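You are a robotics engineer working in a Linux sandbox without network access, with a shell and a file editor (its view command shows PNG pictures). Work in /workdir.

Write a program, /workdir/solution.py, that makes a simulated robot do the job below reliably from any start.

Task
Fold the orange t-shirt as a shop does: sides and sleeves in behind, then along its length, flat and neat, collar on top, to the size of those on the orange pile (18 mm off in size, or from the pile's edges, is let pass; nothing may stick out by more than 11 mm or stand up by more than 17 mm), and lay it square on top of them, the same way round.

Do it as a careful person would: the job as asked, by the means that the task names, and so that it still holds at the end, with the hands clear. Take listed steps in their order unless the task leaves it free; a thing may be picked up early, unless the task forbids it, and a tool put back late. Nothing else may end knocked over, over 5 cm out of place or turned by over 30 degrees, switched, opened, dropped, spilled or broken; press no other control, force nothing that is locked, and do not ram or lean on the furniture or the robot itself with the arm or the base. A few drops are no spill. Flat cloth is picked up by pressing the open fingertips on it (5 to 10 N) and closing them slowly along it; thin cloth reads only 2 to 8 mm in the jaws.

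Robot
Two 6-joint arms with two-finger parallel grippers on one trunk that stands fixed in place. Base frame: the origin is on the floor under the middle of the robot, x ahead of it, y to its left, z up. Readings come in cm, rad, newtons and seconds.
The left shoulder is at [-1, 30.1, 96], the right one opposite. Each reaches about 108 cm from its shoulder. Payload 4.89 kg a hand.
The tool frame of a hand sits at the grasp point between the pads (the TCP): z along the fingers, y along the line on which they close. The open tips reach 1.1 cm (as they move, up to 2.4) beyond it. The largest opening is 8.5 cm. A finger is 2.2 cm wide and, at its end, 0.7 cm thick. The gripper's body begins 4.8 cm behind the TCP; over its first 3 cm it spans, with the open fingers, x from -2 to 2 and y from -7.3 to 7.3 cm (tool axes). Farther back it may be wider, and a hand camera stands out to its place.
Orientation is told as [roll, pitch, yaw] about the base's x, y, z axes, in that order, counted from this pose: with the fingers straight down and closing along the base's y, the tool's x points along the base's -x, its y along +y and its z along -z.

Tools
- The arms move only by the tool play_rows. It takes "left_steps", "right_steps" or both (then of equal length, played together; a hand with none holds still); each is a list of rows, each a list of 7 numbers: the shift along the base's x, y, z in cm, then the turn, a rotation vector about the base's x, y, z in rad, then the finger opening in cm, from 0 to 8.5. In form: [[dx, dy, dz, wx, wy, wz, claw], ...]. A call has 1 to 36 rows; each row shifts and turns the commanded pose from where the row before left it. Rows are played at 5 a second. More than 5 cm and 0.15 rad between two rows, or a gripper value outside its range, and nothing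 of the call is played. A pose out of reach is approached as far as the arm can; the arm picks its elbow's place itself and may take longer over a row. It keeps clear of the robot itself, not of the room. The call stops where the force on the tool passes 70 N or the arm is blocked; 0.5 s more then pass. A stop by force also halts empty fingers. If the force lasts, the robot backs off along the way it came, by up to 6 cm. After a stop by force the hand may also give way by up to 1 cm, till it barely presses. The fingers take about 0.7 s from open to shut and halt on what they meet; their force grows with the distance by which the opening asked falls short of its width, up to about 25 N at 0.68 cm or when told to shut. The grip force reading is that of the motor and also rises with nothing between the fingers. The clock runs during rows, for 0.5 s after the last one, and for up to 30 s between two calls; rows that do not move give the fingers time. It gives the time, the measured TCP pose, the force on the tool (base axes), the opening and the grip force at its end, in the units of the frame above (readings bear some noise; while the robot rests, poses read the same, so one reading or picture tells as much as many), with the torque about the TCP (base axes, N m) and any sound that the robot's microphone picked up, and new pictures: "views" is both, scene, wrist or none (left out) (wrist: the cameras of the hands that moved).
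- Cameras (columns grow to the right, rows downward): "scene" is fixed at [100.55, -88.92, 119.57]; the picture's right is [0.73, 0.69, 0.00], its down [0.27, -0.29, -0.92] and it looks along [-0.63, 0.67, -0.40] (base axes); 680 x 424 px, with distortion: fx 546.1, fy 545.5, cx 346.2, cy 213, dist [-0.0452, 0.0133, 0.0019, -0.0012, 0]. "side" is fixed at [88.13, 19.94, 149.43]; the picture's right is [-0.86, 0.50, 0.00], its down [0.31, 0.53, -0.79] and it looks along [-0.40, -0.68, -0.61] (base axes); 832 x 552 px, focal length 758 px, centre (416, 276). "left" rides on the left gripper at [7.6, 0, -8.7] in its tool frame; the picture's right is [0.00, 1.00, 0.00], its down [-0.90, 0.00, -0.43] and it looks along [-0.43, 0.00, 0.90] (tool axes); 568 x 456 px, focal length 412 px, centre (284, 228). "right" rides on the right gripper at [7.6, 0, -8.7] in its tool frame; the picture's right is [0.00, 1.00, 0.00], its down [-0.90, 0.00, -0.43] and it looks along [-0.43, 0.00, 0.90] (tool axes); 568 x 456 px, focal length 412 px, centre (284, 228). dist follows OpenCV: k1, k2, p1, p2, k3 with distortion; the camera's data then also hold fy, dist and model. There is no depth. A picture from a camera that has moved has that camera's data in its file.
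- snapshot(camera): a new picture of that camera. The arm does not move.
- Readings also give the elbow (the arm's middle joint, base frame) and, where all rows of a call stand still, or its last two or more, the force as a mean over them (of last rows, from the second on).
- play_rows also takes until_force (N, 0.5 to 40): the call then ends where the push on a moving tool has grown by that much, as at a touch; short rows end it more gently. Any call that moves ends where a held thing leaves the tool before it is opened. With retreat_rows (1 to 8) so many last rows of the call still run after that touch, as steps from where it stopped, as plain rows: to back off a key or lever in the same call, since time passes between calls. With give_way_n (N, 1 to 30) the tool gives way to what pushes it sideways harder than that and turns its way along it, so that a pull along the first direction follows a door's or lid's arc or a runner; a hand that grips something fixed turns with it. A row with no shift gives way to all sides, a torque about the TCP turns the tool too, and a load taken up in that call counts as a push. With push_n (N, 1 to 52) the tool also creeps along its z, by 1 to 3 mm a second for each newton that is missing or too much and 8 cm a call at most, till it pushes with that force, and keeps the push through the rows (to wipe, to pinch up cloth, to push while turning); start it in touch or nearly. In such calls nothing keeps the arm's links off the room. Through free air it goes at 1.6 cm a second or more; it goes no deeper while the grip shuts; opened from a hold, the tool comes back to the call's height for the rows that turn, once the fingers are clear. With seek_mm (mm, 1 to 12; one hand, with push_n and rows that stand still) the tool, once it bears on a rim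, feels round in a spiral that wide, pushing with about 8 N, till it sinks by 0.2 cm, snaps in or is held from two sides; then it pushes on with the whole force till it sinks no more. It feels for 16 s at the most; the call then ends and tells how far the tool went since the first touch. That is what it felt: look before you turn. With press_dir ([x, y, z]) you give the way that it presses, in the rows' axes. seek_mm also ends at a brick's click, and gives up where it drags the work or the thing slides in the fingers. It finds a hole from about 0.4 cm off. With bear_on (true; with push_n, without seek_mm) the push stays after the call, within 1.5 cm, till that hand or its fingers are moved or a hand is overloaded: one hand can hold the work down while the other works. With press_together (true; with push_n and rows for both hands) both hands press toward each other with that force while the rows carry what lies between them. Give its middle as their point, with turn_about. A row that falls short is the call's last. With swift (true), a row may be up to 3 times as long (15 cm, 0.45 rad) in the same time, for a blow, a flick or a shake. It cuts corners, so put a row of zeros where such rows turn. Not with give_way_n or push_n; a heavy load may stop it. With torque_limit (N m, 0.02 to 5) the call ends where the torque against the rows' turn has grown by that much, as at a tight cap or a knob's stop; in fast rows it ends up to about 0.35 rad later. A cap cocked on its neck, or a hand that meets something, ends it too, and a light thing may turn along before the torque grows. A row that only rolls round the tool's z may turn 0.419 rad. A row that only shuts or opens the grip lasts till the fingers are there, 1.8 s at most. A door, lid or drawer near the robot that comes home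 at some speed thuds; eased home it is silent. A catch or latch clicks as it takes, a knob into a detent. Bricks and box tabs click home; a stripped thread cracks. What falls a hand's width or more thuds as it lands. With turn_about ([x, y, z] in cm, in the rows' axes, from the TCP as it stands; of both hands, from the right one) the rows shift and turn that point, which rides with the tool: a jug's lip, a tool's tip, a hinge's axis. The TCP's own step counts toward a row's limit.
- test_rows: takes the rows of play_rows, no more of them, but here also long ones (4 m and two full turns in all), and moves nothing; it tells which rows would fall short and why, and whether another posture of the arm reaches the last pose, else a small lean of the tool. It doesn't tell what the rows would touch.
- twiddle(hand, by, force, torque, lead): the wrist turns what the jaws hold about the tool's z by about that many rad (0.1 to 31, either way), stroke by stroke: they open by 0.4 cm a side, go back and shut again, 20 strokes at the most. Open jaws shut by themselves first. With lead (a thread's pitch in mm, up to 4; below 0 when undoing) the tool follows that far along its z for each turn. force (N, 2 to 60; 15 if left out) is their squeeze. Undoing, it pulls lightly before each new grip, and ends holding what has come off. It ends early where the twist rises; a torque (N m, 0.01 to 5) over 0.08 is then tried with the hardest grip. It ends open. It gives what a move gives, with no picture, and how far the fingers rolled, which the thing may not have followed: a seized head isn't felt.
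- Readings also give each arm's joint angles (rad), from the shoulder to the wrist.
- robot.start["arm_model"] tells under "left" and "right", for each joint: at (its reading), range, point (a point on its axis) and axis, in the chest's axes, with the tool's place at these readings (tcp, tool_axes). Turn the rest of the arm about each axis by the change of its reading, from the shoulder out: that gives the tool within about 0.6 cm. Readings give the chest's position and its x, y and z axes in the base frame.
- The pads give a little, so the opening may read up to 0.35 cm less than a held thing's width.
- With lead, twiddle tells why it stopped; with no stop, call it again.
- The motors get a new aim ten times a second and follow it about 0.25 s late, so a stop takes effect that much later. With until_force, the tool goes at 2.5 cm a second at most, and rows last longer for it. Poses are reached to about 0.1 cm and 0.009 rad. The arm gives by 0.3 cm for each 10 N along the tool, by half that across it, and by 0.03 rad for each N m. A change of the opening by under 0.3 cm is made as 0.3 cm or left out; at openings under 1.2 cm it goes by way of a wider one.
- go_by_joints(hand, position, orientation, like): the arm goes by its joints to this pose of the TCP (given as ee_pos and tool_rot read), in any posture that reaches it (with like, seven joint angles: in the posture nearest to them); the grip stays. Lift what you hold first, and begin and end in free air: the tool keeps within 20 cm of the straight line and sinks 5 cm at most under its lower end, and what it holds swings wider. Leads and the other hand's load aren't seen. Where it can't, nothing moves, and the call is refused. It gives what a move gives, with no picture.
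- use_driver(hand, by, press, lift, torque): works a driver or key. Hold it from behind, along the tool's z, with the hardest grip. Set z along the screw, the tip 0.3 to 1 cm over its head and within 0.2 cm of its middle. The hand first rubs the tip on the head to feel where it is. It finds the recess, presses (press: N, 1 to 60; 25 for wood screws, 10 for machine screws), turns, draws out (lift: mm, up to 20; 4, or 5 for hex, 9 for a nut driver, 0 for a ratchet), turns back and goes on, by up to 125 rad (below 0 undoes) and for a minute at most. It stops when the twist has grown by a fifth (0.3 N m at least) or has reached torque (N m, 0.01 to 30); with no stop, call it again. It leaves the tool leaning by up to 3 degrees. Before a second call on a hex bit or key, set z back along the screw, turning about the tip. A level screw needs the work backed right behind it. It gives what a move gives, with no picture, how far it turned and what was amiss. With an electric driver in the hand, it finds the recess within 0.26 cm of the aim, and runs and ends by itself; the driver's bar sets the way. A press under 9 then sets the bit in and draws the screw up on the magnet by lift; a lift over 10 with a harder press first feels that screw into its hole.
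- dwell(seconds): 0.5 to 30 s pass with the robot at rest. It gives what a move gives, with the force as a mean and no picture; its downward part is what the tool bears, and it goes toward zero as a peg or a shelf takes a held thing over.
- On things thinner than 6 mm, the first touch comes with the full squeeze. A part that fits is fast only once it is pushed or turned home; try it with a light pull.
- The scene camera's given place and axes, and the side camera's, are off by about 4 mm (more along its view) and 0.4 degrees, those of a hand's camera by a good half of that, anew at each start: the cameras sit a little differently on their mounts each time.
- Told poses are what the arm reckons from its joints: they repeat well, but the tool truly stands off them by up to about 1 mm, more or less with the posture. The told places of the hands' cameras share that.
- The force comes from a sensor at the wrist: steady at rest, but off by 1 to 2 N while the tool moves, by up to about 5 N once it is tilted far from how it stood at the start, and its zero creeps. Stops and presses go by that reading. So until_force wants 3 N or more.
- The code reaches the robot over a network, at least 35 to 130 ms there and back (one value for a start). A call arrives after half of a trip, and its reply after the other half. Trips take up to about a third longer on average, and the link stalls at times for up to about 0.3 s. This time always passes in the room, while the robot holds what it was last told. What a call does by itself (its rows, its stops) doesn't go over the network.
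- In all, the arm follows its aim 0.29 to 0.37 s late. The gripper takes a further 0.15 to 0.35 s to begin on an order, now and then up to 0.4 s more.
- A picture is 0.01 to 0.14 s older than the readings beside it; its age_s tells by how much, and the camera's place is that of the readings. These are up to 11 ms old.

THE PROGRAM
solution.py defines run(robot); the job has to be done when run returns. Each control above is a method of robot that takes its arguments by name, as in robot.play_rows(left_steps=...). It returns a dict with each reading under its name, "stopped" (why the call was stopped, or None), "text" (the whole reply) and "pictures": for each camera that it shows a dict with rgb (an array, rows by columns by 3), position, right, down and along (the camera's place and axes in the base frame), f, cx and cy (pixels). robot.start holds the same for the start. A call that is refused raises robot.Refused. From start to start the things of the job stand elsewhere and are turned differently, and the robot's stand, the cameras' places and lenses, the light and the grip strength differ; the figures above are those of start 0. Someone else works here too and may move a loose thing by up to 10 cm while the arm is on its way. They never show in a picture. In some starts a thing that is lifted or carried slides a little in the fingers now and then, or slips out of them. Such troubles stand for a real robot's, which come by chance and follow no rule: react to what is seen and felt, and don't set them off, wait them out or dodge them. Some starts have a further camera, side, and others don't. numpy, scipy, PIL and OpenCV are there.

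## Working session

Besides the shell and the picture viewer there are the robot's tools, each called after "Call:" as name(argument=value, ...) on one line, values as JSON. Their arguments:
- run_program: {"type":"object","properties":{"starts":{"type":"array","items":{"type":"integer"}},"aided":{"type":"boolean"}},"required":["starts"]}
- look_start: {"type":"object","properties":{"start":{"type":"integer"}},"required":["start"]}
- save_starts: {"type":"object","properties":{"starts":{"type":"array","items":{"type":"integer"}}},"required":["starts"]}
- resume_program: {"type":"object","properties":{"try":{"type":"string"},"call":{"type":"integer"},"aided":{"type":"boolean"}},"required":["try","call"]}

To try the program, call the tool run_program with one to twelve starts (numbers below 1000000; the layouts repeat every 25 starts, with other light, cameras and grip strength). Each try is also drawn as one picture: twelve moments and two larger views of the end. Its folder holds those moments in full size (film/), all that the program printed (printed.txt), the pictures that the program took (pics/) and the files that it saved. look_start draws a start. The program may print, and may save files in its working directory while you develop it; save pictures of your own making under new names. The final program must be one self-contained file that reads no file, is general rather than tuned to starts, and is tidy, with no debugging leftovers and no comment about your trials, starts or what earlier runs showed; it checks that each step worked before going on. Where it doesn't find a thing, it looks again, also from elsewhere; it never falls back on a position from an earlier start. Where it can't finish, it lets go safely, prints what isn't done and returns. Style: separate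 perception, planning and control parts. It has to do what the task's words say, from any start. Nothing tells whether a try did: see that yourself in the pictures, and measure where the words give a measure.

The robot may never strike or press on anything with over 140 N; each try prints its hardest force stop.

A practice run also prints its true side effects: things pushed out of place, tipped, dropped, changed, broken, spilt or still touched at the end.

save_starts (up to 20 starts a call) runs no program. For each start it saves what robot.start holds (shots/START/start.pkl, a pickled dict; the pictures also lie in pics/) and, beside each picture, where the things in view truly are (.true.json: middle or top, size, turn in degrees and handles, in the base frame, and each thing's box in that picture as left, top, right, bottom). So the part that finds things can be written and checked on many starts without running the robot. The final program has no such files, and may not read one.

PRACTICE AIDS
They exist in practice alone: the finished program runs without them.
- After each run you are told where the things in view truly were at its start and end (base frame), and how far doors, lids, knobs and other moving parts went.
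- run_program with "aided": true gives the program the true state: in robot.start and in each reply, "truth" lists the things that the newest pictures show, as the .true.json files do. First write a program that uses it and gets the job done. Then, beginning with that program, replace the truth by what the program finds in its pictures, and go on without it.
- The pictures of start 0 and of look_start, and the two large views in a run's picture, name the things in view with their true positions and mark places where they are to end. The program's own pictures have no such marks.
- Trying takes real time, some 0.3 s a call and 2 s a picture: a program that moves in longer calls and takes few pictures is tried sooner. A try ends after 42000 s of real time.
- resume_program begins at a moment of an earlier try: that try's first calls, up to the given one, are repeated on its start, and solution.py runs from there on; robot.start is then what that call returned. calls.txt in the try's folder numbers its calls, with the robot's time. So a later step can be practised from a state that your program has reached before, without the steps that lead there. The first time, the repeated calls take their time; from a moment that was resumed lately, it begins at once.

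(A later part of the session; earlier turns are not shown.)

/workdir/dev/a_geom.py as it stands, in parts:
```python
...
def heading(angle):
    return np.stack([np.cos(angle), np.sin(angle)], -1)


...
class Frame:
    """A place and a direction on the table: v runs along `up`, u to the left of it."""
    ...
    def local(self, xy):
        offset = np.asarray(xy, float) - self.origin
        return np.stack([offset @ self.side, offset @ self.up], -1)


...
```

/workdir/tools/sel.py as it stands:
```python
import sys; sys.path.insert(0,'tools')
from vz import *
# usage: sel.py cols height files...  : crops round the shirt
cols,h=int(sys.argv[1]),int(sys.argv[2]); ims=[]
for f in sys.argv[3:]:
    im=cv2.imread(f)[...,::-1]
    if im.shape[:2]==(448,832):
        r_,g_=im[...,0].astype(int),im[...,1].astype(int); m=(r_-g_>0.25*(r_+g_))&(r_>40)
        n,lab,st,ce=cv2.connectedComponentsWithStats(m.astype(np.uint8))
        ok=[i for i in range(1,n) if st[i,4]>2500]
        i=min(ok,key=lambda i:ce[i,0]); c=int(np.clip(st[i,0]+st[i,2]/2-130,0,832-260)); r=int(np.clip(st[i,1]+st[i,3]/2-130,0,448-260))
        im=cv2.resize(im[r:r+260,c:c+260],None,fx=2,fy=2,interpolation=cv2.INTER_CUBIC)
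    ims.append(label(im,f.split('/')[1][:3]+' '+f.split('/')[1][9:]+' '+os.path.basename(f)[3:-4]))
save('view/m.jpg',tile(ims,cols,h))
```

View /workdir/view/m.jpg

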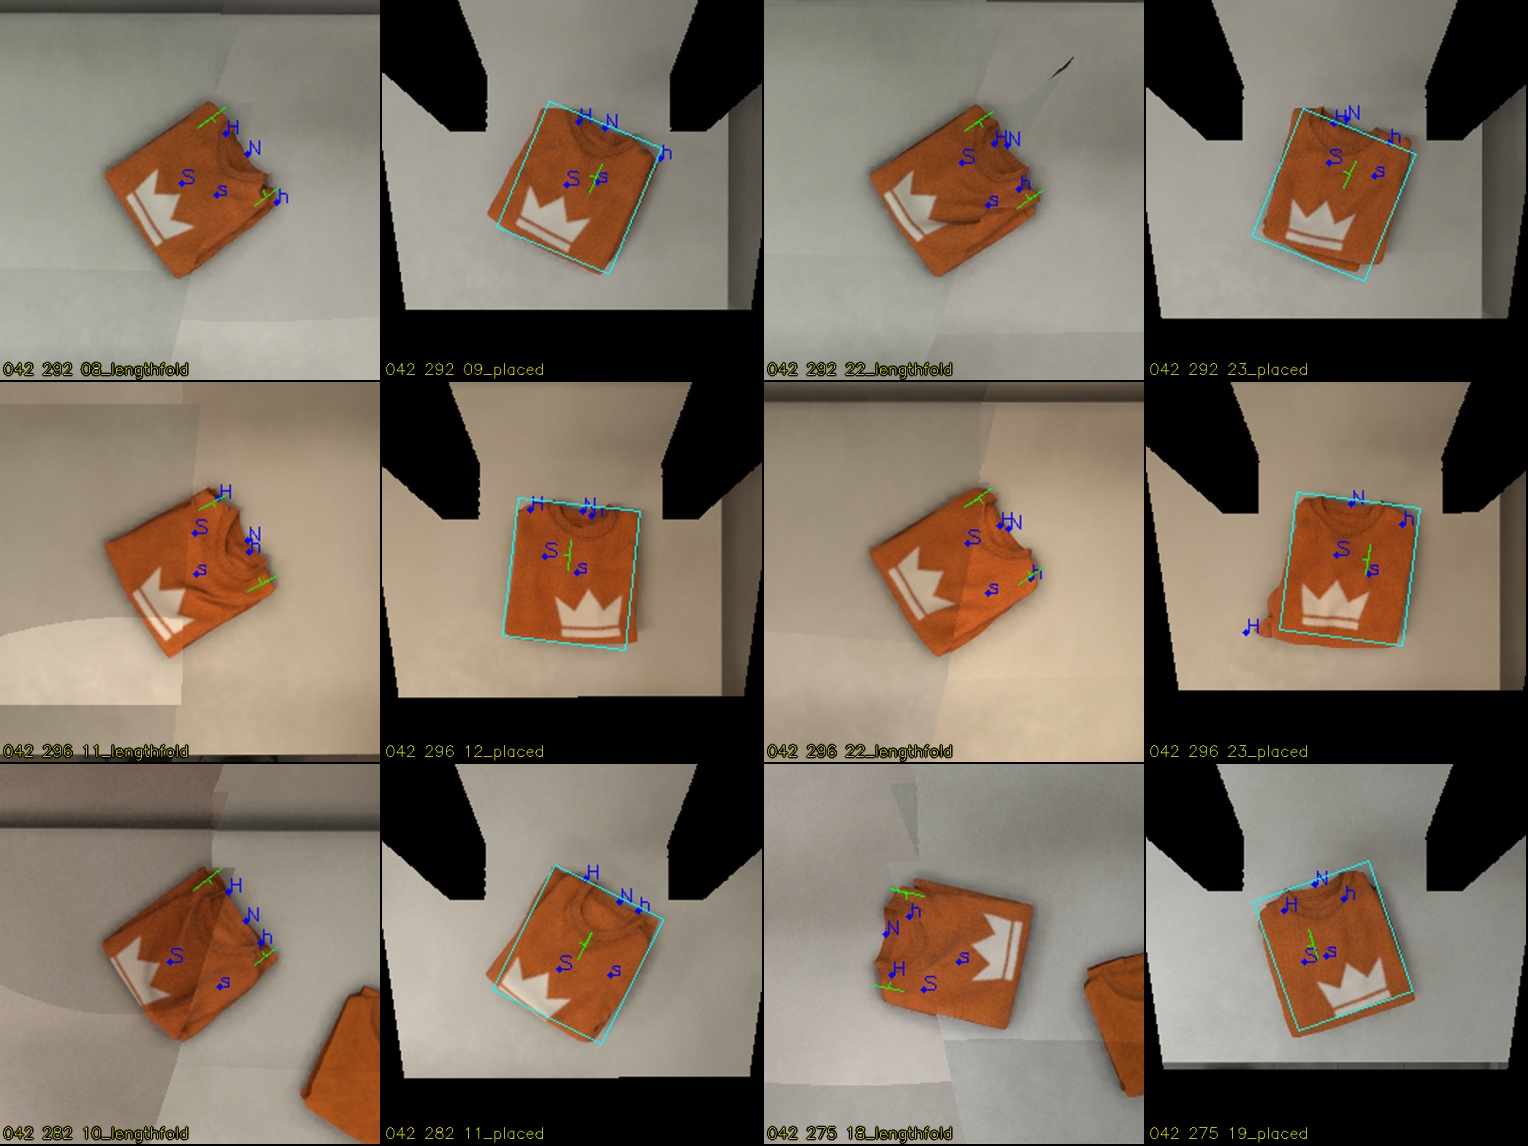

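```bash
cd /workdir && grep -n -A14 "^MOVE length" runs/042_start281/log.txt | grep -v snap | cut -c1-420 | head -60; echo; grep -n -A9 "^MOVE length" runs/042_start287/log.txt | grep -v snap | cut -c1-330
```

```text
249:MOVE length fold {'left': ([85.4, -13.3], [91.0, 28.2, 76.3]), 'right': ([69.8, -10.8], [75.4, 29.9, 76.3])} way [0.13 0.99] slack 0.0
250-#197 [5562s] t=484.9 n=16   L[82.4,-9.7,95.4] [0.0,-0.29,-0.12] F[0.8,0.0,0.4] o4.33 g0.1 R[69.0,-12.5,93.3] [0.04,-0.17,-0.12] F[-0.1,1.0,0.3] o4.33 g0.1 left hand out of reach, approached as far as the arm can: row 12 (row 12: the arm would meet the other arm; short by 3.5 cm and 0.035 rad)
251-#198 [5563s] t=486.1 n=5   L[82.7,-10.4,93.3] [0.0,-0.29,-0.12] F[0.5,-0.7,0.3] o4.33 g0.0 R[69.0,-12.7,88.4] [0.05,-0.18,-0.13] F[-0.6,1.2,0.2] o4.33 g0.0 left hand out of reach, approached as far as the arm can: row 2 (row 2: the arm would meet the other arm; short by 3.8 cm and 0.017 rad)
252-#199 [5564s] t=487.0 n=5   L[82.8,-10.6,92.7] [0.01,-0.3,-0.12] F[0.1,-1.0,0.9] o4.33 g0.0 R[69.0,-12.7,87.4] [0.05,-0.18,-0.13] F[0.0,0.8,-0.4] o4.33 g0.1 left hand out of reach, approached as far as the arm can: row 1 (row 1: the arm would meet the other arm; short by 1.1 cm and 0.0 rad)
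253-PUTDOWN None
254-#200 [5567s] t=490.9 n=15   L[63.6,27.8,123.9] [-0.0,0.39,-0.0] F[0.9,1.5,-1.2] o8.53 g0.1 R[56.4,-2.1,122.6] [-0.0,0.27,-0.0] F[0.6,0.0,0.9] o8.53 g0.0
257-#203 [5569s] t=493.2 n=3   L[65.2,27.7,124.5] [-0.0,0.17,-0.0] F[0.4,1.1,0.1] o8.53 g0.0 R[61.0,-2.2,123.7] [0.0,0.1,-0.0] F[0.8,0.0,-0.2] o8.53 g0.0
260-  truth 14 lengthfold {'own_corners': [[78.6, 32.2, 75.2], [87.5, 29.5, 75.6], [71.5, -4.3, 74.6], [81.6, -5.0, 75.7]], 'neck': [76.7, -15.3, 74.2], 'top_z': 76.7, 'lies_open': 0.53, 'corners': [[67.6, -13.1, 74.6], [85.4, -16.1, 75.9], [93.9, 29.6, 74.7], [73.6, 32.7, 75.1]]}
261-  LOOK 14 length fold area 957
262-MOVE string {'left': ([92.2, 28.6], [68.2, -6.2, 75.4])} way [ 0. -1.] slack 0.0
263-#206 [5573s] t=496.5 n=8   R[44.0,-24.3,118.4] [0.0,-0.0,0.0] F[0.7,0.2,-0.2] o8.53 g0.1
--
437:MOVE length fold {'left': ([66.0, 34.1], [73.3, -6.1, 76.3]), 'right': ([50.3, 31.5], [57.7, -9.2, 76.3])} way [ 0.18 -0.98] slack 0.0
438-#342 [8819s] t=839.4 n=15   L[66.0,36.4,80.2] [-0.05,0.19,0.17] F[0.8,0.7,-0.2] o4.33 g0.0 R[49.4,33.6,80.2] [-0.06,-0.19,0.18] F[-0.3,1.2,-0.2] o4.33 g0.2
439-#343 [8836s] t=841.5 n=7 {'until_force': 7.0}  L[66.0,36.4,76.7] [-0.05,0.19,0.17] F[0.8,0.4,2.1] o4.33 g0.7 R[49.4,33.7,76.8] [-0.06,-0.19,0.18] F[0.2,0.5,0.2] o4.33 g0.0
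440-#344 [8857s] t=842.8 n=3 {'push_n': 7.0}  L[66.0,36.4,76.6] [-0.05,0.18,0.17] F[0.3,-0.1,6.1] o4.35 g0.8 R[49.5,33.7,76.5] [-0.06,-0.19,0.18] F[-3.4,-0.6,8.4] o4.4 g1.4
441-#345 [8892s] t=844.3 n=4   L[66.3,35.1,76.8] [-0.24,0.18,0.16] F[-0.4,0.7,5.5] o0.15 g32.5 R[49.8,32.4,76.7] [-0.25,-0.19,0.2] F[1.6,2.7,5.7] o0.33 g32.6
442-#346 [8974s] t=848.0 n=15   L[73.7,-6.1,78.5] [0.0,0.19,0.18] F[-0.1,1.3,0.6] o0.07 g32.8 R[57.3,-9.4,78.3] [0.0,-0.18,0.18] F[0.6,1.7,0.9] o0.33 g32.5
443-PUTDOWN None
444-#347 [9042s] t=850.7 n=4   L[73.7,-6.0,78.5] [0.0,0.19,0.18] F[0.4,0.7,0.2] o5.0 g0.0
445-#348 [9099s] t=853.0 n=8   L[73.2,-6.2,87.5] [-0.0,-0.0,0.18] F[0.5,0.4,-0.6] o5.0 g0.1
446-#349 [9157s] t=855.8 n=4   R[57.3,-9.4,78.3] [-0.0,-0.18,0.18] F[0.5,1.3,-0.2] o5.05 g0.0
447-#350 [9196s] t=858.1 n=8   R[57.7,-9.3,87.3] [0.0,-0.0,0.18] F[0.9,0.3,-0.8] o5.05 g0.0
448-#351 [9198s] t=861.6 n=14   L[63.6,27.8,124.0] [-0.0,0.39,-0.0] F[0.5,1.3,-0.5] o8.47 g0.0 R[56.4,-2.2,122.5] [0.0,0.28,-0.0] F[0.2,-0.2,-0.2] o8.53 g0.1
451-#354 [9200s] t=863.1 n=3   L[65.1,27.8,124.4] [0.0,0.18,-0.0] F[0.4,0.9,-0.5] o8.47 g0.1 R[61.1,-2.2,123.7] [-0.0,0.11,-0.01] F[0.2,-0.2,-0.1] o8.53 g0.0
--
610:MOVE length fold {'left': ([66.1, 33.6], [74.4, -6.1, 76.3]), 'right': ([49.9, 31.3], [58.6, -10.5, 76.3])} way [ 0.21 -0.98] slack 0.0
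611-#475 [11554s] t=1156.2 n=15   L[66.0,35.8,80.3] [-0.04,0.18,0.2] F[0.0,1.0,-0.4] o4.35 g0.0 R[49.0,33.5,80.2] [-0.06,-0.18,0.21] F[0.4,0.7,-0.2] o4.33 g0.0
612-#476 [11569s] t=1158.3 n=7 {'until_force': 7.0}  L[66.0,35.8,76.8] [-0.04,0.18,0.2] F[0.2,0.6,0.8] o4.35 g0.3 R[49.0,33.5,76.7] [-0.06,-0.18,0.21] F[0.0,1.3,0.5] o4.33 g0.4
613-#477 [11594s] t=1159.7 n=3 {'push_n': 7.0}  L[66.0,35.8,76.7] [-0.05,0.17,0.2] F[-0.9,0.9,5.6] o4.35 g0.8 R[49.1,33.5,76.5] [-0.06,-0.18,0.21] F[-0.9,-0.4,8.7] o4.35 g1.3
614-#478 [11628s] t=1161.2 n=4   L[66.2,34.6,76.8] [-0.23,0.17,0.19] F[-0.5,0.9,4.7] o0.33 g33.2 R[49.4,32.2,76.7] [-0.26,-0.18,0.23] F[1.5,2.3,5.9] o0.35 g32.5
615-#479 [11711s] t=1165.0 n=15   L[74.7,-6.0,78.5] [-0.01,0.17,0.2] F[-0.1,1.0,0.9] o0.33 g32.5 R[58.2,-10.7,78.3] [0.01,-0.17,0.21] F[0.7,1.4,1.9] o0.35 g32.8
616-#480 [11742s] t=1167.0 n=3   L[75.1,-7.5,78.5] [-0.01,0.18,0.2] F[-0.1,1.2,-0.2] o3.25 g0.1 R[58.5,-12.2,78.4] [0.01,-0.17,0.21] F[0.7,1.2,-0.2] o3.15 g0.0
617-#481 [11769s] t=1169.5 n=9   L[75.7,-10.6,87.5] [-0.05,0.14,0.2] F[0.5,0.8,-0.5] o3.25 g0.0 R[59.2,-15.4,87.4] [0.01,-0.17,0.21] F[0.4,0.7,-0.7] o3.15 g0.1
618-#482 [11771s] t=1173.0 n=13   L[60.2,16.0,123.9] [0.0,0.39,0.0] F[0.3,1.4,-0.9] o8.53 g0.1 R[59.2,-14.1,123.7] [0.0,0.38,0.0] F[0.8,-0.4,0.7] o8.53 g0.1
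621-#485 [11773s] t=1174.5 n=3   L[61.8,16.0,124.4] [-0.0,0.17,-0.0] F[0.5,1.5,-0.3] o8.53 g0.0 R[61.8,-14.0,124.4] [0.0,0.18,-0.0] F[0.8,-0.2,-0.2] o8.53 g0.0
624-  truth 33 lengthfold {'own_corners': [[72.3, -10.5, 75.2], [63.1, -11.3, 74.7], [71.2, -1.5, 75.7], [61.7, -3.3, 74.5]], 'neck': [66.9, -11.6, 74.7], 'top_z': 77.5, 'lies_open': 0.27, 'corners': [[52.6, 7.9, 76.7], [56.5, -13.8, 75.0], [76.8, -9.6, 74.3], [72.2, 12.2, 76.1]]}

246:MOVE length fold {'left': ([74.1, 58.4], [93.2, 22.0, 76.2]), 'right': ([59.4, 51.0], [78.7, 14.2, 76.2])} way [ 0.46 -0.89] slack 0.0
247-#194 [3929s] t=391.9 n=16   L[73.3,60.5,80.3] [-0.05,0.16,0.48] F[0.2,0.5,-0.4] o4.32 g0.0 R[56.6,50.8,79.4] [-0.17,-0.79,1.15] F[-0.2,0.6,2.9] o4.32 g0.1
248-#195 [3959s] t=394.1 n=7 {'until_force': 7.0} stopped in row 7 (right hand): the force on the tool changed by as much as was asked; the commanded pose now lies on the row's line, as far along as the tool got L[73.3,60.6,77.2] [-0.05,0.16,0.48] F[-0.2,0.4,-0.4] o4.32 g0.0 R[56.6,50.9,76.7] [-0.17,-0.79,1.14] F[-0.5,0.4,4.0] o
249-#196 [3989s] t=395.4 n=3 {'push_n': 7.0}  L[73.2,60.5,76.5] [-0.05,0.15,0.48] F[-0.2,0.3,5.2] o4.36 g0.6 R[56.7,51.0,76.7] [-0.16,-0.8,1.14] F[-2.6,-0.7,6.2] o4.36 g0.6
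250-#197 [4035s] t=396.9 n=4   L[73.9,59.3,76.8] [-0.24,0.15,0.46] F[0.9,1.6,4.2] o0.43 g21.2 R[58.2,49.9,77.0] [-0.16,-0.8,1.14] F[-1.0,0.3,3.0] o0.25 g21.9
251-#198 [4154s] t=400.7 n=15   L[93.1,22.2,78.4] [-0.1,0.07,0.48] F[-0.8,-0.3,1.3] o0.43 g21.8 R[78.3,14.0,78.7] [-0.1,-0.15,1.1] F[-0.1,1.2,1.7] o0.25 g22.2
252-#199 [4195s] t=401.9 n=3   L[93.8,20.8,78.5] [-0.1,0.07,0.48] F[-0.3,0.2,-0.7] o3.24 g0.0 R[79.1,12.6,78.6] [-0.1,-0.15,1.1] F[0.2,0.4,0.0] o3.24 g0.1
253-#200 [4250s] t=404.4 n=9   L[95.1,18.0,87.4] [-0.2,-0.04,0.49] F[0.9,-0.1,-0.2] o3.24 g0.1 R[80.6,9.7,87.6] [-0.1,-0.14,1.1] F[0.1,0.4,0.0] o3.24 g0.1
254-#201 [4255s] t=407.7 n=13   L[69.7,41.4,122.5] [-0.0,0.27,0.0] F[-0.1,-0.6,-0.9] o8.53 g0.0 R[57.3,8.0,120.2] [0.0,0.06,-0.0] F[-0.1,0.3,-0.2] o8.53 g0.1
--
590:MOVE length fold {'left': ([81.3, 54.0], [94.6, 15.9, 76.2]), 'right': ([65.6, 49.9], [79.8, 9.4, 76.2])} way [ 0.33 -0.94] slack 0.0
591-#472 [9621s] t=936.3 n=16   L[80.8,56.2,82.3] [-0.04,0.16,0.33] F[-0.2,-0.3,-0.4] o4.32 g0.0 R[62.6,49.5,82.4] [-0.23,-0.92,1.16] F[-0.4,0.9,2.9] o4.32 g0.0 right hand out of reach, approached as far as the arm can: row 15 (row 15: joint 3 at its end (1 is at the shoulder); short by 1.1 cm and 0.017 rad)
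592-#473 [9622s] t=937.3 n=2   L[80.8,56.2,81.4] [-0.04,0.16,0.34] F[0.7,0.4,-0.5] o4.32 g0.0 R[62.6,49.4,81.6] [-0.22,-0.91,1.15] F[0.1,0.9,3.7] o4.32 g0.1 right hand out of reach, approached as far as the arm can: row 1 (row 1: joint 3 at its end (1 is at the shoulder); short by 0.8 cm and 0.017 rad)
593-#474 [9622s] t=938.2 n=2   L[80.8,56.3,80.8] [-0.04,0.16,0.34] F[0.3,0.3,-0.8] o4.32 g0.0 R[62.5,49.3,81.2] [-0.21,-0.91,1.14] F[0.2,0.8,2.1] o4.32 g0.0 right hand out of reach, approached as far as the arm can: row 1 (row 1: joint 3 at its end (1 is at the shoulder); short by 0.8 cm and 0.017 rad)
594-#475 [9632s] t=939.8 n=7 {'until_force': 7.0}  L[80.8,56.3,78.3] [-0.04,0.16,0.34] F[0.6,0.3,-0.5] o4.32 g0.0 R[62.4,49.1,79.2] [-0.21,-0.91,1.14] F[-0.2,1.0,3.3] o4.32 g0.0 right hand out of reach, approached as far as the arm can: row 5 (row 5: joint 3 at its end (1 is at the shoulder); short by 0.6 cm and 0.0 rad)
595-#476 [9640s] t=940.7 n=3 {'push_n': 7.0}  L[80.8,56.2,78.0] [-0.04,0.16,0.34] F[0.4,0.7,-0.5] o4.32 g0.0 R[62.4,49.1,79.1] [-0.21,-0.91,1.14] F[-0.6,0.8,2.8] o4.32 g0.0 right hand out of reach, approached as far as the arm can: row 1 (row 1: joint 3 at its end (1 is at the shoulder); short by 0.0 cm and 0.0 rad)
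596-#477 [9650s] t=941.5 n=3 {'push_n': 7.0}  L[80.8,56.2,77.6] [-0.04,0.16,0.34] F[0.9,0.6,-0.2] o4.32 g0.0 R[62.4,49.1,79.1] [-0.21,-0.91,1.14] F[-0.5,0.9,2.8] o4.32 g0.1 right hand out of reach, approached as far as the arm can: row 1 (row 1: joint 3 at its end (1 is at the shoulder); short by 0.0 cm and 0.0 rad)
597-#478 [9663s] t=942.6 n=3 {'push_n': 7.0}  L[80.7,56.1,77.1] [-0.04,0.16,0.34] F[0.5,0.0,-0.2] o4.32 g0.1 R[62.5,49.1,78.9] [-0.21,-0.91,1.14] F[0.1,0.7,2.6] o4.32 g0.1 right hand out of reach, approached as far as the arm can: row 2 (row 2: joint 3 at its end (1 is at the shoulder); short by 0.0 cm and 0.0 rad)
598-#479 [9679s] t=943.5 n=3 {'push_n': 7.0}  L[80.7,56.1,76.8] [-0.05,0.16,0.34] F[0.8,0.1,-0.2] o4.32 g0.1 R[62.5,49.1,78.9] [-0.21,-0.91,1.14] F[0.2,0.8,2.8] o4.32 g0.0 right hand out of reach, approached as far as the arm can: row 1 (row 1: joint 3 at its end (1 is at the shoulder); short by 0.0 cm and 0.0 rad)
599-#480 [9700s] t=944.9 n=4   L[81.1,54.8,77.1] [-0.24,0.16,0.32] F[1.0,1.5,1.8] o0.32 g21.7 R[63.9,48.1,79.3] [-0.21,-0.91,1.14] F[0.1,0.2,3.3] o0.0 g17.8
--
619:MOVE length fold {'left': ([81.5, 53.5], [94.7, 16.3, 76.2]), 'right': ([65.6, 49.6], [79.9, 9.3, 76.2])} way [ 0.33 -0.94] slack 0.0
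620-#491 [9866s] t=964.7 n=16   L[81.1,55.8,80.2] [-0.04,0.16,0.34] F[0.9,0.6,-0.6] o4.28 g0.1 R[62.6,49.2,81.3] [-0.22,-0.9,1.15] F[0.1,0.2,3.1] o4.28 g0.0 right hand out of reach, approached as far as the arm can: row 16 (row 16: joint 3 at its end (1 is at the shoulder); short by 2.1 cm and 0.017 rad)
621-#492 [9867s] t=965.5 n=2   L[81.1,55.8,80.2] [-0.04,0.15,0.34] F[0.8,0.2,-0.4] o4.28 g0.1 R[62.6,49.1,80.8] [-0.22,-0.89,1.15] F[-0.2,0.9,3.4] o4.28 g0.1 right hand out of reach, approached as far as the arm can: row 1 (row 1: joint 3 at its end (1 is at the shoulder); short by 0.6 cm and 0.0 rad)
622-#493 [9868s] t=966.4 n=2   L[81.1,55.8,80.2] [-0.04,0.15,0.34] F[1.0,0.4,-0.2] o4.28 g0.0 R[62.6,49.1,80.5] [-0.22,-0.89,1.15] F[-0.1,0.5,2.9] o4.28 g0.1 right hand out of reach, approached as far as the arm can: row 1 (row 1: joint 3 at its end (1 is at the shoulder); short by 0.5 cm and 0.0 rad)
623-#494 [9880s] t=968.1 n=7 {'until_force': 7.0}  L[81.1,55.8,77.8] [-0.04,0.15,0.34] F[0.5,0.0,-0.7] o4.28 g0.1 R[62.4,49.0,78.5] [-0.22,-0.89,1.15] F[-0.6,1.3,3.2] o4.28 g0.1 right hand out of reach, approached as far as the arm can: row 5 (row 5: joint 3 at its end (1 is at the shoulder); short by 0.6 cm and 0.0 rad)
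624-#495 [9890s] t=968.9 n=3 {'push_n': 7.0}  L[81.0,55.7,77.4] [-0.04,0.15,0.34] F[0.8,0.3,-0.5] o4.28 g0.0 R[62.4,48.9,78.4] [-0.22,-0.89,1.15] F[-0.6,1.2,3.3] o4.28 g0.1 right hand out of reach, approached as far as the arm can: row 1 (row 1: joint 3 at its end (1 is at the shoulder); short by 0.0 cm and 0.0 rad)
625-#496 [9900s] t=969.8 n=3 {'push_n': 7.0}  L[81.0,55.7,77.1] [-0.04,0.15,0.34] F[0.3,0.2,-0.4] o4.28 g0.0 R[62.4,48.9,78.3] [-0.22,-0.89,1.15] F[-0.3,1.3,3.0] o4.28 g0.1 right hand out of reach, approached as far as the arm can: row 1 (row 1: joint 3 at its end (1 is at the shoulder); short by 0.0 cm and 0.0 rad)
626-#497 [9911s] t=970.6 n=3 {'push_n': 7.0}  L[80.9,55.7,76.9] [-0.04,0.15,0.34] F[0.4,0.0,-0.4] o4.28 g0.0 R[62.5,48.9,78.2] [-0.22,-0.89,1.15] F[-0.2,0.7,3.0] o4.28 g0.0 right hand out of reach, approached as far as the arm can: row 1 (row 1: joint 3 at its end (1 is at the shoulder); short by 0.0 cm and 0.0 rad)
627-#498 [9923s] t=971.5 n=3 {'push_n': 7.0}  L[80.9,55.6,76.6] [-0.04,0.15,0.34] F[0.2,0.0,0.7] o4.32 g0.2 R[62.5,48.8,78.1] [-0.22,-0.89,1.15] F[0.3,1.2,4.1] o4.28 g0.1 right hand out of reach, approached as far as the arm can: row 1 (row 1: joint 3 at its end (1 is at the shoulder); short by 0.0 cm and 0.0 rad)
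628-#499 [9957s] t=973.6 n=4   L[81.4,54.4,76.9] [-0.23,0.15,0.33] F[0.3,0.6,1.7] o0.68 g3.2 R[63.9,47.8,78.6] [-0.22,-0.89,1.15] F[-0.1,1.5,2.6] o0.0 g18.5
--
648:MOVE length fold {'left': ([81.9, 53.0], [94.7, 16.5, 76.2]), 'right': ([65.6, 49.6], [79.9, 9.0, 76.2])} way [ 0.33 -0.94] slack 0.0
649-#510 [10068s] t=992.3 n=16   L[81.5,55.1,82.4] [-0.04,0.15,0.34] F[0.1,0.4,-0.6] o4.32 g0.1 R[62.6,49.4,82.4] [-0.21,-0.9,1.14] F[0.3,0.7,2.7] o4.28 g0.0 right hand out of reach, approached as far as the arm can: row 15 (row 15: joint 3 at its end (1 is at the shoulder); short by 1.1 cm and 0.017 rad)
650-#511 [10068s] t=993.1 n=2   L[81.4,55.2,81.4] [-0.04,0.15,0.34] F[0.0,0.3,-0.3] o4.32 g0.1 R[62.6,49.3,81.7] [-0.21,-0.89,1.14] F[-0.3,1.0,2.9] o4.28 g0.1 right hand out of reach, approached as far as the arm can: row 1 (row 1: joint 3 at its end (1 is at the shoulder); short by 0.8 cm and 0.017 rad)
651-#512 [10069s] t=994.3 n=2   L[81.5,55.1,80.8] [-0.03,0.16,0.33] F[0.2,0.0,-0.6] o4.32 g0.2 R[62.6,49.2,81.2] [-0.21,-0.89,1.14] F[-0.1,0.5,3.5] o4.28 g0.1 right hand out of reach, approached as far as the arm can: row 1 (row 1: joint 3 at its end (1 is at the shoulder); short by 0.8 cm and 0.017 rad)
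652-#513 [10070s] t=996.0 n=7 {'until_force': 7.0}  L[81.5,55.2,78.3] [-0.03,0.16,0.33] F[0.1,0.3,-0.8] o4.32 g0.0 R[62.5,49.0,79.2] [-0.21,-0.89,1.14] F[-0.2,1.4,3.4] o4.28 g0.0 right hand out of reach, approached as far as the arm can: row 5 (row 5: joint 3 at its end (1 is at the shoulder); short by 0.6 cm and 0.0 rad)
653-#514 [10072s] t=996.8 n=3 {'push_n': 7.0}  L[81.5,55.2,78.0] [-0.03,0.16,0.33] F[0.5,-0.1,0.1] o4.32 g0.0 R[62.5,49.0,79.1] [-0.21,-0.89,1.14] F[0.0,0.7,2.7] o4.28 g0.1 right hand out of reach, approached as far as the arm can: row 1 (row 1: joint 3 at its end (1 is at the shoulder); short by 0.0 cm and 0.0 rad)
654-#515 [10075s] t=997.7 n=3 {'push_n': 7.0}  L[81.4,55.1,77.7] [-0.03,0.16,0.33] F[0.5,0.1,-0.3] o4.32 g0.0 R[62.5,49.0,79.0] [-0.21,-0.89,1.14] F[0.0,0.7,2.6] o4.28 g0.1 right hand out of reach, approached as far as the arm can: row 1 (row 1: joint 3 at its end (1 is at the shoulder); short by 0.0 cm and 0.0 rad)
655-#516 [10079s] t=998.5 n=3 {'push_n': 7.0}  L[81.3,55.1,77.4] [-0.03,0.16,0.33] F[0.5,0.2,-0.7] o4.32 g0.0 R[62.5,48.9,79.0] [-0.21,-0.89,1.14] F[0.2,0.8,3.1] o4.28 g0.0 right hand out of reach, approached as far as the arm can: row 1 (row 1: joint 3 at its end (1 is at the shoulder); short by 0.0 cm and 0.0 rad)
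656-#517 [10086s] t=999.4 n=3 {'push_n': 7.0}  L[81.3,55.0,77.1] [-0.03,0.16,0.33] F[0.5,-0.1,-0.2] o4.32 g0.0 R[62.5,48.9,78.9] [-0.21,-0.89,1.14] F[-0.2,0.5,3.1] o4.28 g0.0 right hand out of reach, approached as far as the arm can: row 1 (row 1: joint 3 at its end (1 is at the shoulder); short by 0.0 cm and 0.0 rad)
657-#518 [10105s] t=1001.0 n=4   L[81.8,53.8,77.4] [-0.23,0.15,0.32] F[0.8,0.9,-0.1] o0.32 g21.9 R[63.9,48.0,79.3] [-0.21,-0.89,1.14] F[-0.7,0.4,3.0] o0.0 g17.4
```

```bash
cd /workdir && python3 tools/sel.py 4 380 runs/042_start281/top{13,14,23,24}_* runs/042_start287/top{11,12,27,28}_* runs/042_start284/top{13,14,33,34}_*
```

```text
(no output)
```

View /workdir/view/m.jpg

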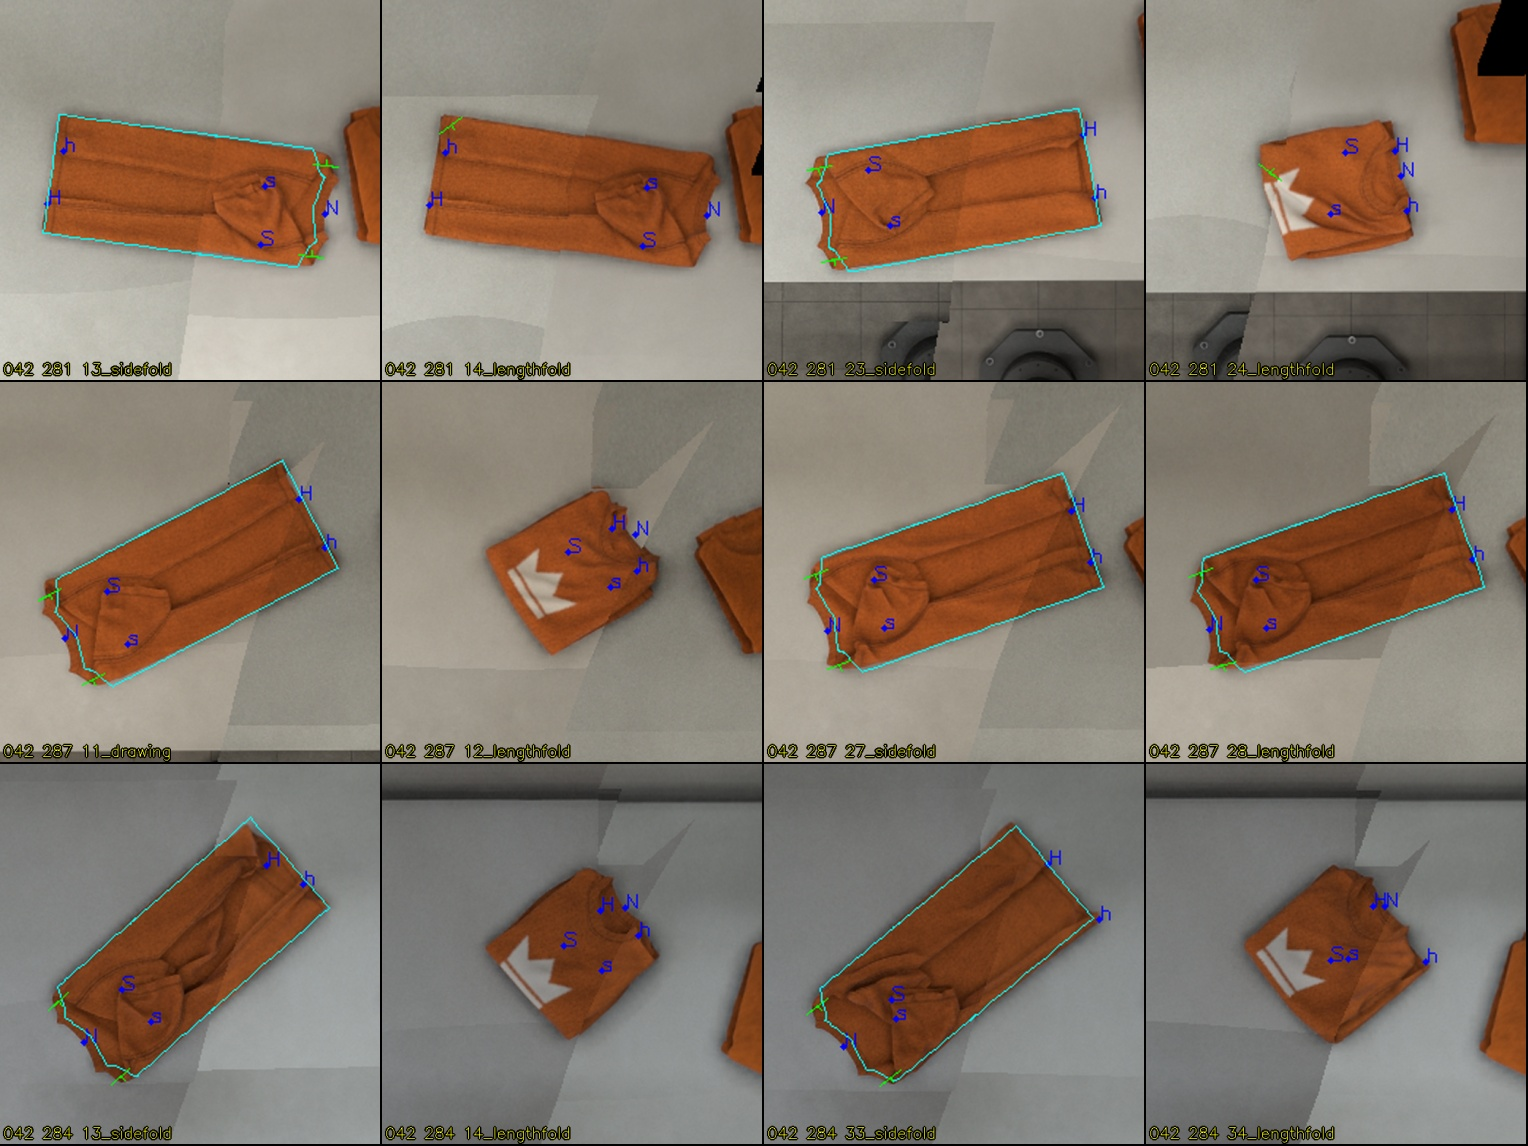

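```bash
cd /workdir && cat > tools/lenf.py <<'EOF'
import re,glob,sys,ast,numpy as np
sys.path.insert(0,'/workdir'); import solution as S
num=lambda s:[float(x) for x in re.findall(r'-?\d+\.?\d*',s)]
rows=[]
for d in sorted(glob.glob('runs/0*')):
    if int(d[5:8])<int(sys.argv[1]): continue
    try: L=open(d+'/log.txt').read().split('\n')
    except: continue
    for i,l in enumerate(L):
        if 'LOCATE' in l: n=num(l); f=S.Frame(n[:2],S.heading(np.radians(n[2])))
        if l.startswith('  truth'): t=ast.literal_eval(l[l.index('{'):])
        if l.startswith('MOVE length'):
            m=ast.literal_eval(l[l.index('{'):l.index('}')+1]); calls=[]; t2=None; dem=None
            for x in L[i+1:]:
                if x.startswith(('PUTDOWN','MOVE')): break
                if x.startswith('#') and 'L[' in x and 'R[' in x: calls.append([num(y) for y in re.findall(r'[LR](\[\S+ \S+ F\S+ o\S+ g\S+)',x)])
                if x.startswith('  truth') and not t2: t2=ast.literal_eval(x[x.index('{'):]); k=x.split()[1]
                if 'DEMAND' in x: dem=ast.literal_eval(x[x.index('{'):]); break
            if not dem: continue
            c=np.array(calls); j=[a for a in range(len(c)) if c[a,0,10]>8 or c[a,1,10]>8][-1]
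            hem0=f.local(np.array(t['own_corners'])[:2,:2])[:,1]; hem=f.local(np.array(t2['own_corners'])[:2,:2])[:,1]
            nk0=f.local(t['neck'][:2]); nk=f.local(t2['neck'][:2])
            held=np.mean([f.local(v[0])[1] for v in m.values()]); tg=np.mean([f.local(v[1][:2])[1] for v in m.values()])
            rows.append((dem['the shoulders miss the hem'],f"{d[5:8]} {d[14:]} {k:>2} flaw {dem['the shoulders miss the hem']:5.2f} neck v {nk[1]:5.1f} z {t2['neck'][2]} expect {tg-(nk0[1]-held):4.1f} hem {hem0.round(1)}->{hem.round(1)} open {c[j,:,9]} g {c[j,0,10]} pitch {c[j-1,:,4]} {c[j,:,4]} yaw-diff {c[j,0,5]-c[j,1,5]:.2f} way {(-f.up).round(1)}"))
for r in sorted(rows): print(r[1])
EOF
python3 tools/lenf.py 41; grep -A12 "^MOVE stack" runs/042_start296/log.txt | grep -v snap | cut -c1-250 | sed -n 14,28p
```

```text
041 231 17 flaw -0.68 neck v   2.0 z 77.1 expect -0.9 hem [1.7 0.8]->[0.9 0.2] open [0.32 0.36] g 29.8 pitch [ 0.19 -0.19] [ 0.19 -0.19] yaw-diff 0.00 way [ 0.2 -1. ]
042 277  9 flaw -0.41 neck v   0.1 z 76.8 expect -0.7 hem [0.7 0.3]->[0.6 0.2] open [0.36 0.44] g 34.5 pitch [-0.18 -0.19] [-0.19 -0.18] yaw-diff -3.14 way [ 0.4 -0.9]
042 280 19 flaw -0.11 neck v  -1.2 z 75.2 expect -0.4 hem [-0.6  2.6]->[-0.7  1.7] open [0.29 0.24] g 38.8 pitch [-0.19 -0.18] [-0.18 -0.18] yaw-diff -3.14 way [0.5 0.9]
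042 292 33 flaw -0.02 neck v  -0.5 z 74.8 expect -0.5 hem [-0.5  1.1]->[-0.8  1.7] open [0.36 0.32] g 33.4 pitch [-0.19 -0.19] [-0.19 -0.18] yaw-diff -3.14 way [ 0.4 -0.9]
041 225 17 flaw  0.00 neck v  -0.1 z 74.9 expect -0.4 hem [0.8 2.2]->[0.2 1.7] open [0.29 0.44] g 40.1 pitch [-0.2   0.19] [-0.19  0.19] yaw-diff -0.01 way [0.2 1. ]
041 232 31 flaw  0.04 neck v   0.2 z 74.9 expect -0.4 hem [ 1.4 -0.2]->[ 1.  -0.1] open [0.48 0.16] g 4.8 pitch [ 0.18 -0.18] [ 0.18 -0.17] yaw-diff 0.00 way [ 0.6 -0.8]
042 281 33 flaw  0.04 neck v  -0.9 z 74.7 expect -0.9 hem [-0.3  1. ]->[-0.9  0.2] open [0.33 0.35] g 32.5 pitch [ 0.17 -0.18] [ 0.17 -0.17] yaw-diff -0.01 way [ 0.2 -1. ]
042 289 11 flaw  0.06 neck v   0.2 z 74.7 expect -0.1 hem [-0.7  0.8]->[-0.9  0.5] open [0.29 0.32] g 21.4 pitch [-0.18 -0.19] [-0.19 -0.18] yaw-diff -3.14 way [ 0.6 -0.8]
042 280 32 flaw  0.08 neck v   0.0 z 74.4 expect -0.2 hem [0.6 2.1]->[-0.1  0.9] open [0.33 0.29] g 38.4 pitch [-0.17 -0.17] [-0.17 -0.17] yaw-diff -3.14 way [ 0.6 -0.8]
041 249 15 flaw  0.09 neck v  -1.0 z 74.5 expect -0.5 hem [0.9 0.5]->[-0.  -0.5] open [0.43 0.32] g 27.8 pitch [ 0.16 -0.17] [ 0.17 -0.17] yaw-diff 0.00 way [ 0.6 -0.8]
042 292  8 flaw  0.11 neck v  -0.9 z 74.5 expect -1.0 hem [0.7 0.2]->[-0.  -0.1] open [0.32 0.27] g 34.0 pitch [-0.16 -0.16] [-0.16 -0.16] yaw-diff -3.14 way [ 0.6 -0.8]
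042 285 11 flaw  0.12 neck v  -2.3 z 74.7 expect -0.4 hem [ 0.2 -0.4]->[-1.4 -5. ] open [0.2  0.17] g 27.9 pitch [ 0.17 -0.22] [ 0.17 -0.17] yaw-diff 0.00 way [ 0.4 -0.9]
042 296 33 flaw  0.13 neck v  -0.3 z 74.6 expect -0.9 hem [0.7 0.4]->[0.6 0.1] open [0.39 0.39] g 33.2 pitch [-0.17 -0.18] [-0.18 -0.17] yaw-diff -3.16 way [ 0.5 -0.9]
041 241 17 flaw  0.18 neck v  -0.3 z 75.4 expect -0.1 hem [-0.5  1.5]->[-1.2  1.1] open [0.23 0.33] g 40.2 pitch [-0.19 -0.2 ] [-0.21 -0.2 ] yaw-diff -3.14 way [ 0.4 -0.9]
041 234  8 flaw  0.21 neck v  -0.0 z 74.7 expect  0.0 hem [ 1.5 -0.5]->[ 0.5 -1.3] open [0.32 0.29] g 37.5 pitch [-0.17 -0.17] [-0.17 -0.17] yaw-diff -3.14 way [ 0.6 -0.8]
042 292 22 flaw  0.30 neck v  -1.5 z 74.8 expect -1.2 hem [0.2 0.6]->[0.4 0.8] open [0.32 0.36] g 33.9 pitch [ 0.16 -0.26] [ 0.16 -0.16] yaw-diff 0.00 way [ 0.5 -0.8]
041 246 10 flaw  0.32 neck v  -1.1 z 74.8 expect -1.0 hem [-0.9  1.5]->[-1.4  0.7] open [0.35 0.41] g 22.7 pitch [-0.18 -0.19] [-0.19 -0.18] yaw-diff -3.13 way [ 0.5 -0.9]
042 283  8 flaw  0.32 neck v   0.3 z 74.6 expect -0.5 hem [1.  1.4]->[0.6 1.4] open [0.41 0.44] g 26.8 pitch [-0.16 -0.16] [-0.16 -0.16] yaw-diff -3.14 way [ 0.7 -0.7]
041 246 22 flaw  0.44 neck v  -0.3 z 74.6 expect -0.7 hem [0.9 0.7]->[0.4 0.3] open [0.35 0.41] g 22.7 pitch [-0.18 -0.19] [-0.19 -0.18] yaw-diff -3.14 way [ 0.5 -0.9]
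042 296 11 flaw  0.45 neck v  -0.5 z 74.5 expect -1.3 hem [-0.1  0.6]->[0.1 0.4] open [0.15 0.36] g 40.3 pitch [-0.16 -0.17] [-0.16 -0.16] yaw-diff -3.15 way [ 0.5 -0.9]
041 232 20 flaw  0.59 neck v  -0.9 z 74.9 expect -0.1 hem [ 1.9 -0.7]->[ 1.3 -1.6] open [0.39 0.21] g 27.3 pitch [ 0.16 -0.22] [ 0.17 -0.16] yaw-diff 0.00 way [ 0.6 -0.8]
041 256 13 flaw  0.64 neck v  -0.2 z 74.7 expect  0.0 hem [ 0.1 -0.1]->[-0.4 -1. ] open [0.19 0.24] g 39.6 pitch [-0.19 -0.18] [-0.13 -0.18] yaw-diff -3.15 way [ 0.8 -0.6]
042 284 23 flaw  0.65 neck v  -0.6 z 74.7 expect -0.8 hem [ 1.1 -0. ]->[ 0.4 -0.4] open [0.42 0.34] g 19.8 pitch [-0.16 -0.17] [-0.17 -0.16] yaw-diff -3.15 way [ 0.6 -0.8]
042 285 27 flaw  0.69 neck v  -1.8 z 74.7 expect -2.1 hem [0.5 0.8]->[0.3 0.6] open [0.56 0.39] g 20.5 pitch [ 0.17 -0.18] [ 0.18 -0.18] yaw-diff 0.00 way [ 0.5 -0.9]
042 284 14 flaw  0.74 neck v  -1.4 z 74.8 expect -0.8 hem [3.3 0.8]->[2.3 0.1] open [0.42 0.3 ] g 19.8 pitch [-0.17 -0.18] [-0.17 -0.17] yaw-diff -3.14 way [ 0.7 -0.8]
042 282 10 flaw  0.77 neck v  -1.0 z 76.4 expect -1.0 hem [-0.1  0.6]->[-1.7 -0.7] open [0.29 0.23] g 38.0 pitch [-0.2 -0.2] [-0.2 -0.2] yaw-diff -3.14 way [ 0.6 -0.8]
042 296 22 flaw  0.87 neck v  -1.0 z 74.3 expect -1.0 hem [0.4 1. ]->[0.2 0.5] open [0.33 0.36] g 40.8 pitch [-0.17 -0.17] [-0.17 -0.17] yaw-diff -3.14 way [ 0.5 -0.8]
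042 275 17 flaw  0.89 neck v  -2.3 z 74.2 expect -0.8 hem [0.1 1.3]->[0.1 1.4] open [0.16 0.36] g 40.6 pitch [-0.8   0.15] [-0.15  0.06] yaw-diff -0.61 way [0.2 1. ]
041 239  9 flaw  0.94 neck v  -0.7 z 74.6 expect -1.0 hem [0.5 1.5]->[0.1 1.1] open [0.36 0.44] g 34.9 pitch [-0.17 -0.18] [-0.18 -0.17] yaw-diff -3.14 way [ 0.6 -0.8]
042 284 34 flaw  1.05 neck v  -1.9 z 74.9 expect -1.4 hem [ 0.1 -0.7]->[-0.3 -1.1] open [0.27 0.34] g 20.2 pitch [-0.16 -0.16] [-0.15 -0.16] yaw-diff -3.15 way [ 0.6 -0.8]
041 242 14 flaw  1.10 neck v  -0.0 z 74.9 expect -0.3 hem [ 0.9 -0.3]->[0.7 0.3] open [0.35 0.33] g 20.9 pitch [ 0.18 -0.53] [ 0.18 -0.18] yaw-diff 0.00 way [ 0.4 -0.9]
041 242 32 flaw  1.11 neck v   0.3 z 76.3 expect  0.0 hem [4.1 1.7]->[3.2 0.5] open [0.33 0.28] g 20.7 pitch [-0.18 -0.18] [-0.18 -0.17] yaw-diff -3.15 way [ 0.4 -0.9]
042 287 12 flaw  1.29 neck v  -2.8 z 74.2 expect -0.9 hem [0.7 0.4]->[ 0.3 -0. ] open [0.43 0.25] g 21.8 pitch [ 0.15 -0.8 ] [ 0.07 -0.15] yaw-diff -0.62 way [ 0.5 -0.9]
MOVE stack {'left': ([84.1, 9.0], [73.7, -38.9, 80.3]), 'right': ([71.0, -0.3], [71.7, -54.8, 80.3])} way [ 0.99 -0.12] slack 0.0
#386 [9720s] t=881.8 n=23   L[86.0,6.7,80.1] [-0.04,-0.16,-2.53] F[-0.5,0.4,1.2] o6.0 g0.1 R[72.3,-2.5,80.4] [0.08,-0.18,0.6] F[-0.7,-1.3,-1.0] o5.01 g0.0
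#387 [9743s] t=883.9 n=7 {'until_force': 10.0}  L[86.0,6.7,76.8] [-0.04,-0.16,-2.53] F[-0.2,0.6,3.3] o6.0 g0.4 R[72.3,-2.6,76.9] [0.08,-0.18,0.6] F[-1.0,-0.1,2.1] o5.01 g0.8
#388 [9774s] t=885.2 n=3 {'push_n': 10.0}  L[86.0,6.7,76.6] [-0.04,-0.16,-2.53] F[0.0,1.3,8.5] o6.03 g2.6 R[72.4,-2.5,76.8] [0.09,-0.18,0.6] F[-1.6,-1.1,7.2] o5.04 g1.3
#389 [9868s] t=888.0 n=5   L[84.9,8.5,77.2] [-0.11,-0.16,-2.52] F[-0.5,0.3,6.9] o0.48 g40.7 R[71.5,-1.4,77.1] [0.3,-0.19,0.59] F[-0.6,-1.0,5.5] o0.63 g10.7
#390 [9960s] t=891.0 n=3   L[84.8,8.6,77.1] [-0.12,-0.16,-2.52] F[0.1,0.5,3.0] o3.15 g0.0
#391 [10019s] t=893.5 n=9   L[84.3,8.6,86.1] [0.0,0.0,-2.53] F[0.0,0.3,0.5] o3.15 g0.1
#392 [10053s] t=895.3 n=5   L[85.8,6.4,80.1] [-0.07,-0.0,-2.52] F[0.1,0.0,1.1] o5.97 g0.0
#393 [10094s] t=897.4 n=7 {'until_force': 10.0}  L[85.9,6.4,76.7] [-0.07,-0.0,-2.52] F[0.4,0.2,2.5] o6.0 g0.4
#394 [10123s] t=898.8 n=3 {'push_n': 10.0}  L[85.8,6.5,76.5] [-0.08,-0.0,-2.52] F[0.1,0.4,7.6] o6.0 g1.9
#395 [10181s] t=901.2 n=5   L[84.6,8.3,77.1] [-0.15,-0.0,-2.53] F[-0.5,0.6,5.3] o0.39 g40.4
#396 [10314s] t=908.7 n=34   L[55.4,-35.9,102.4] [0.09,-0.3,-1.72] F[0.6,-0.5,0.7] o0.39 g40.6 R[53.3,-53.0,102.3] [0.0,-0.18,1.44] F[-0.6,-0.3,-1.5] o0.51 g4.5
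#397 [10371s] t=912.1 n=13   L[72.9,-37.4,82.2] [0.5,-0.57,-1.83] F[1.1,-1.4,1.9] o0.36 g41.0 R[71.7,-55.2,82.7] [0.0,-0.18,1.44] F[-0.8,-0.1,-0.6] o0.51 g5.3
--
MOVE stack {'left': ([83.6, 11.1], [73.4, -38.6, 80.3]), 'right': ([69.6, 2.7], [71.5, -54.9, 80.3])} way [ 0.99 -0.11] slack 0.0
```

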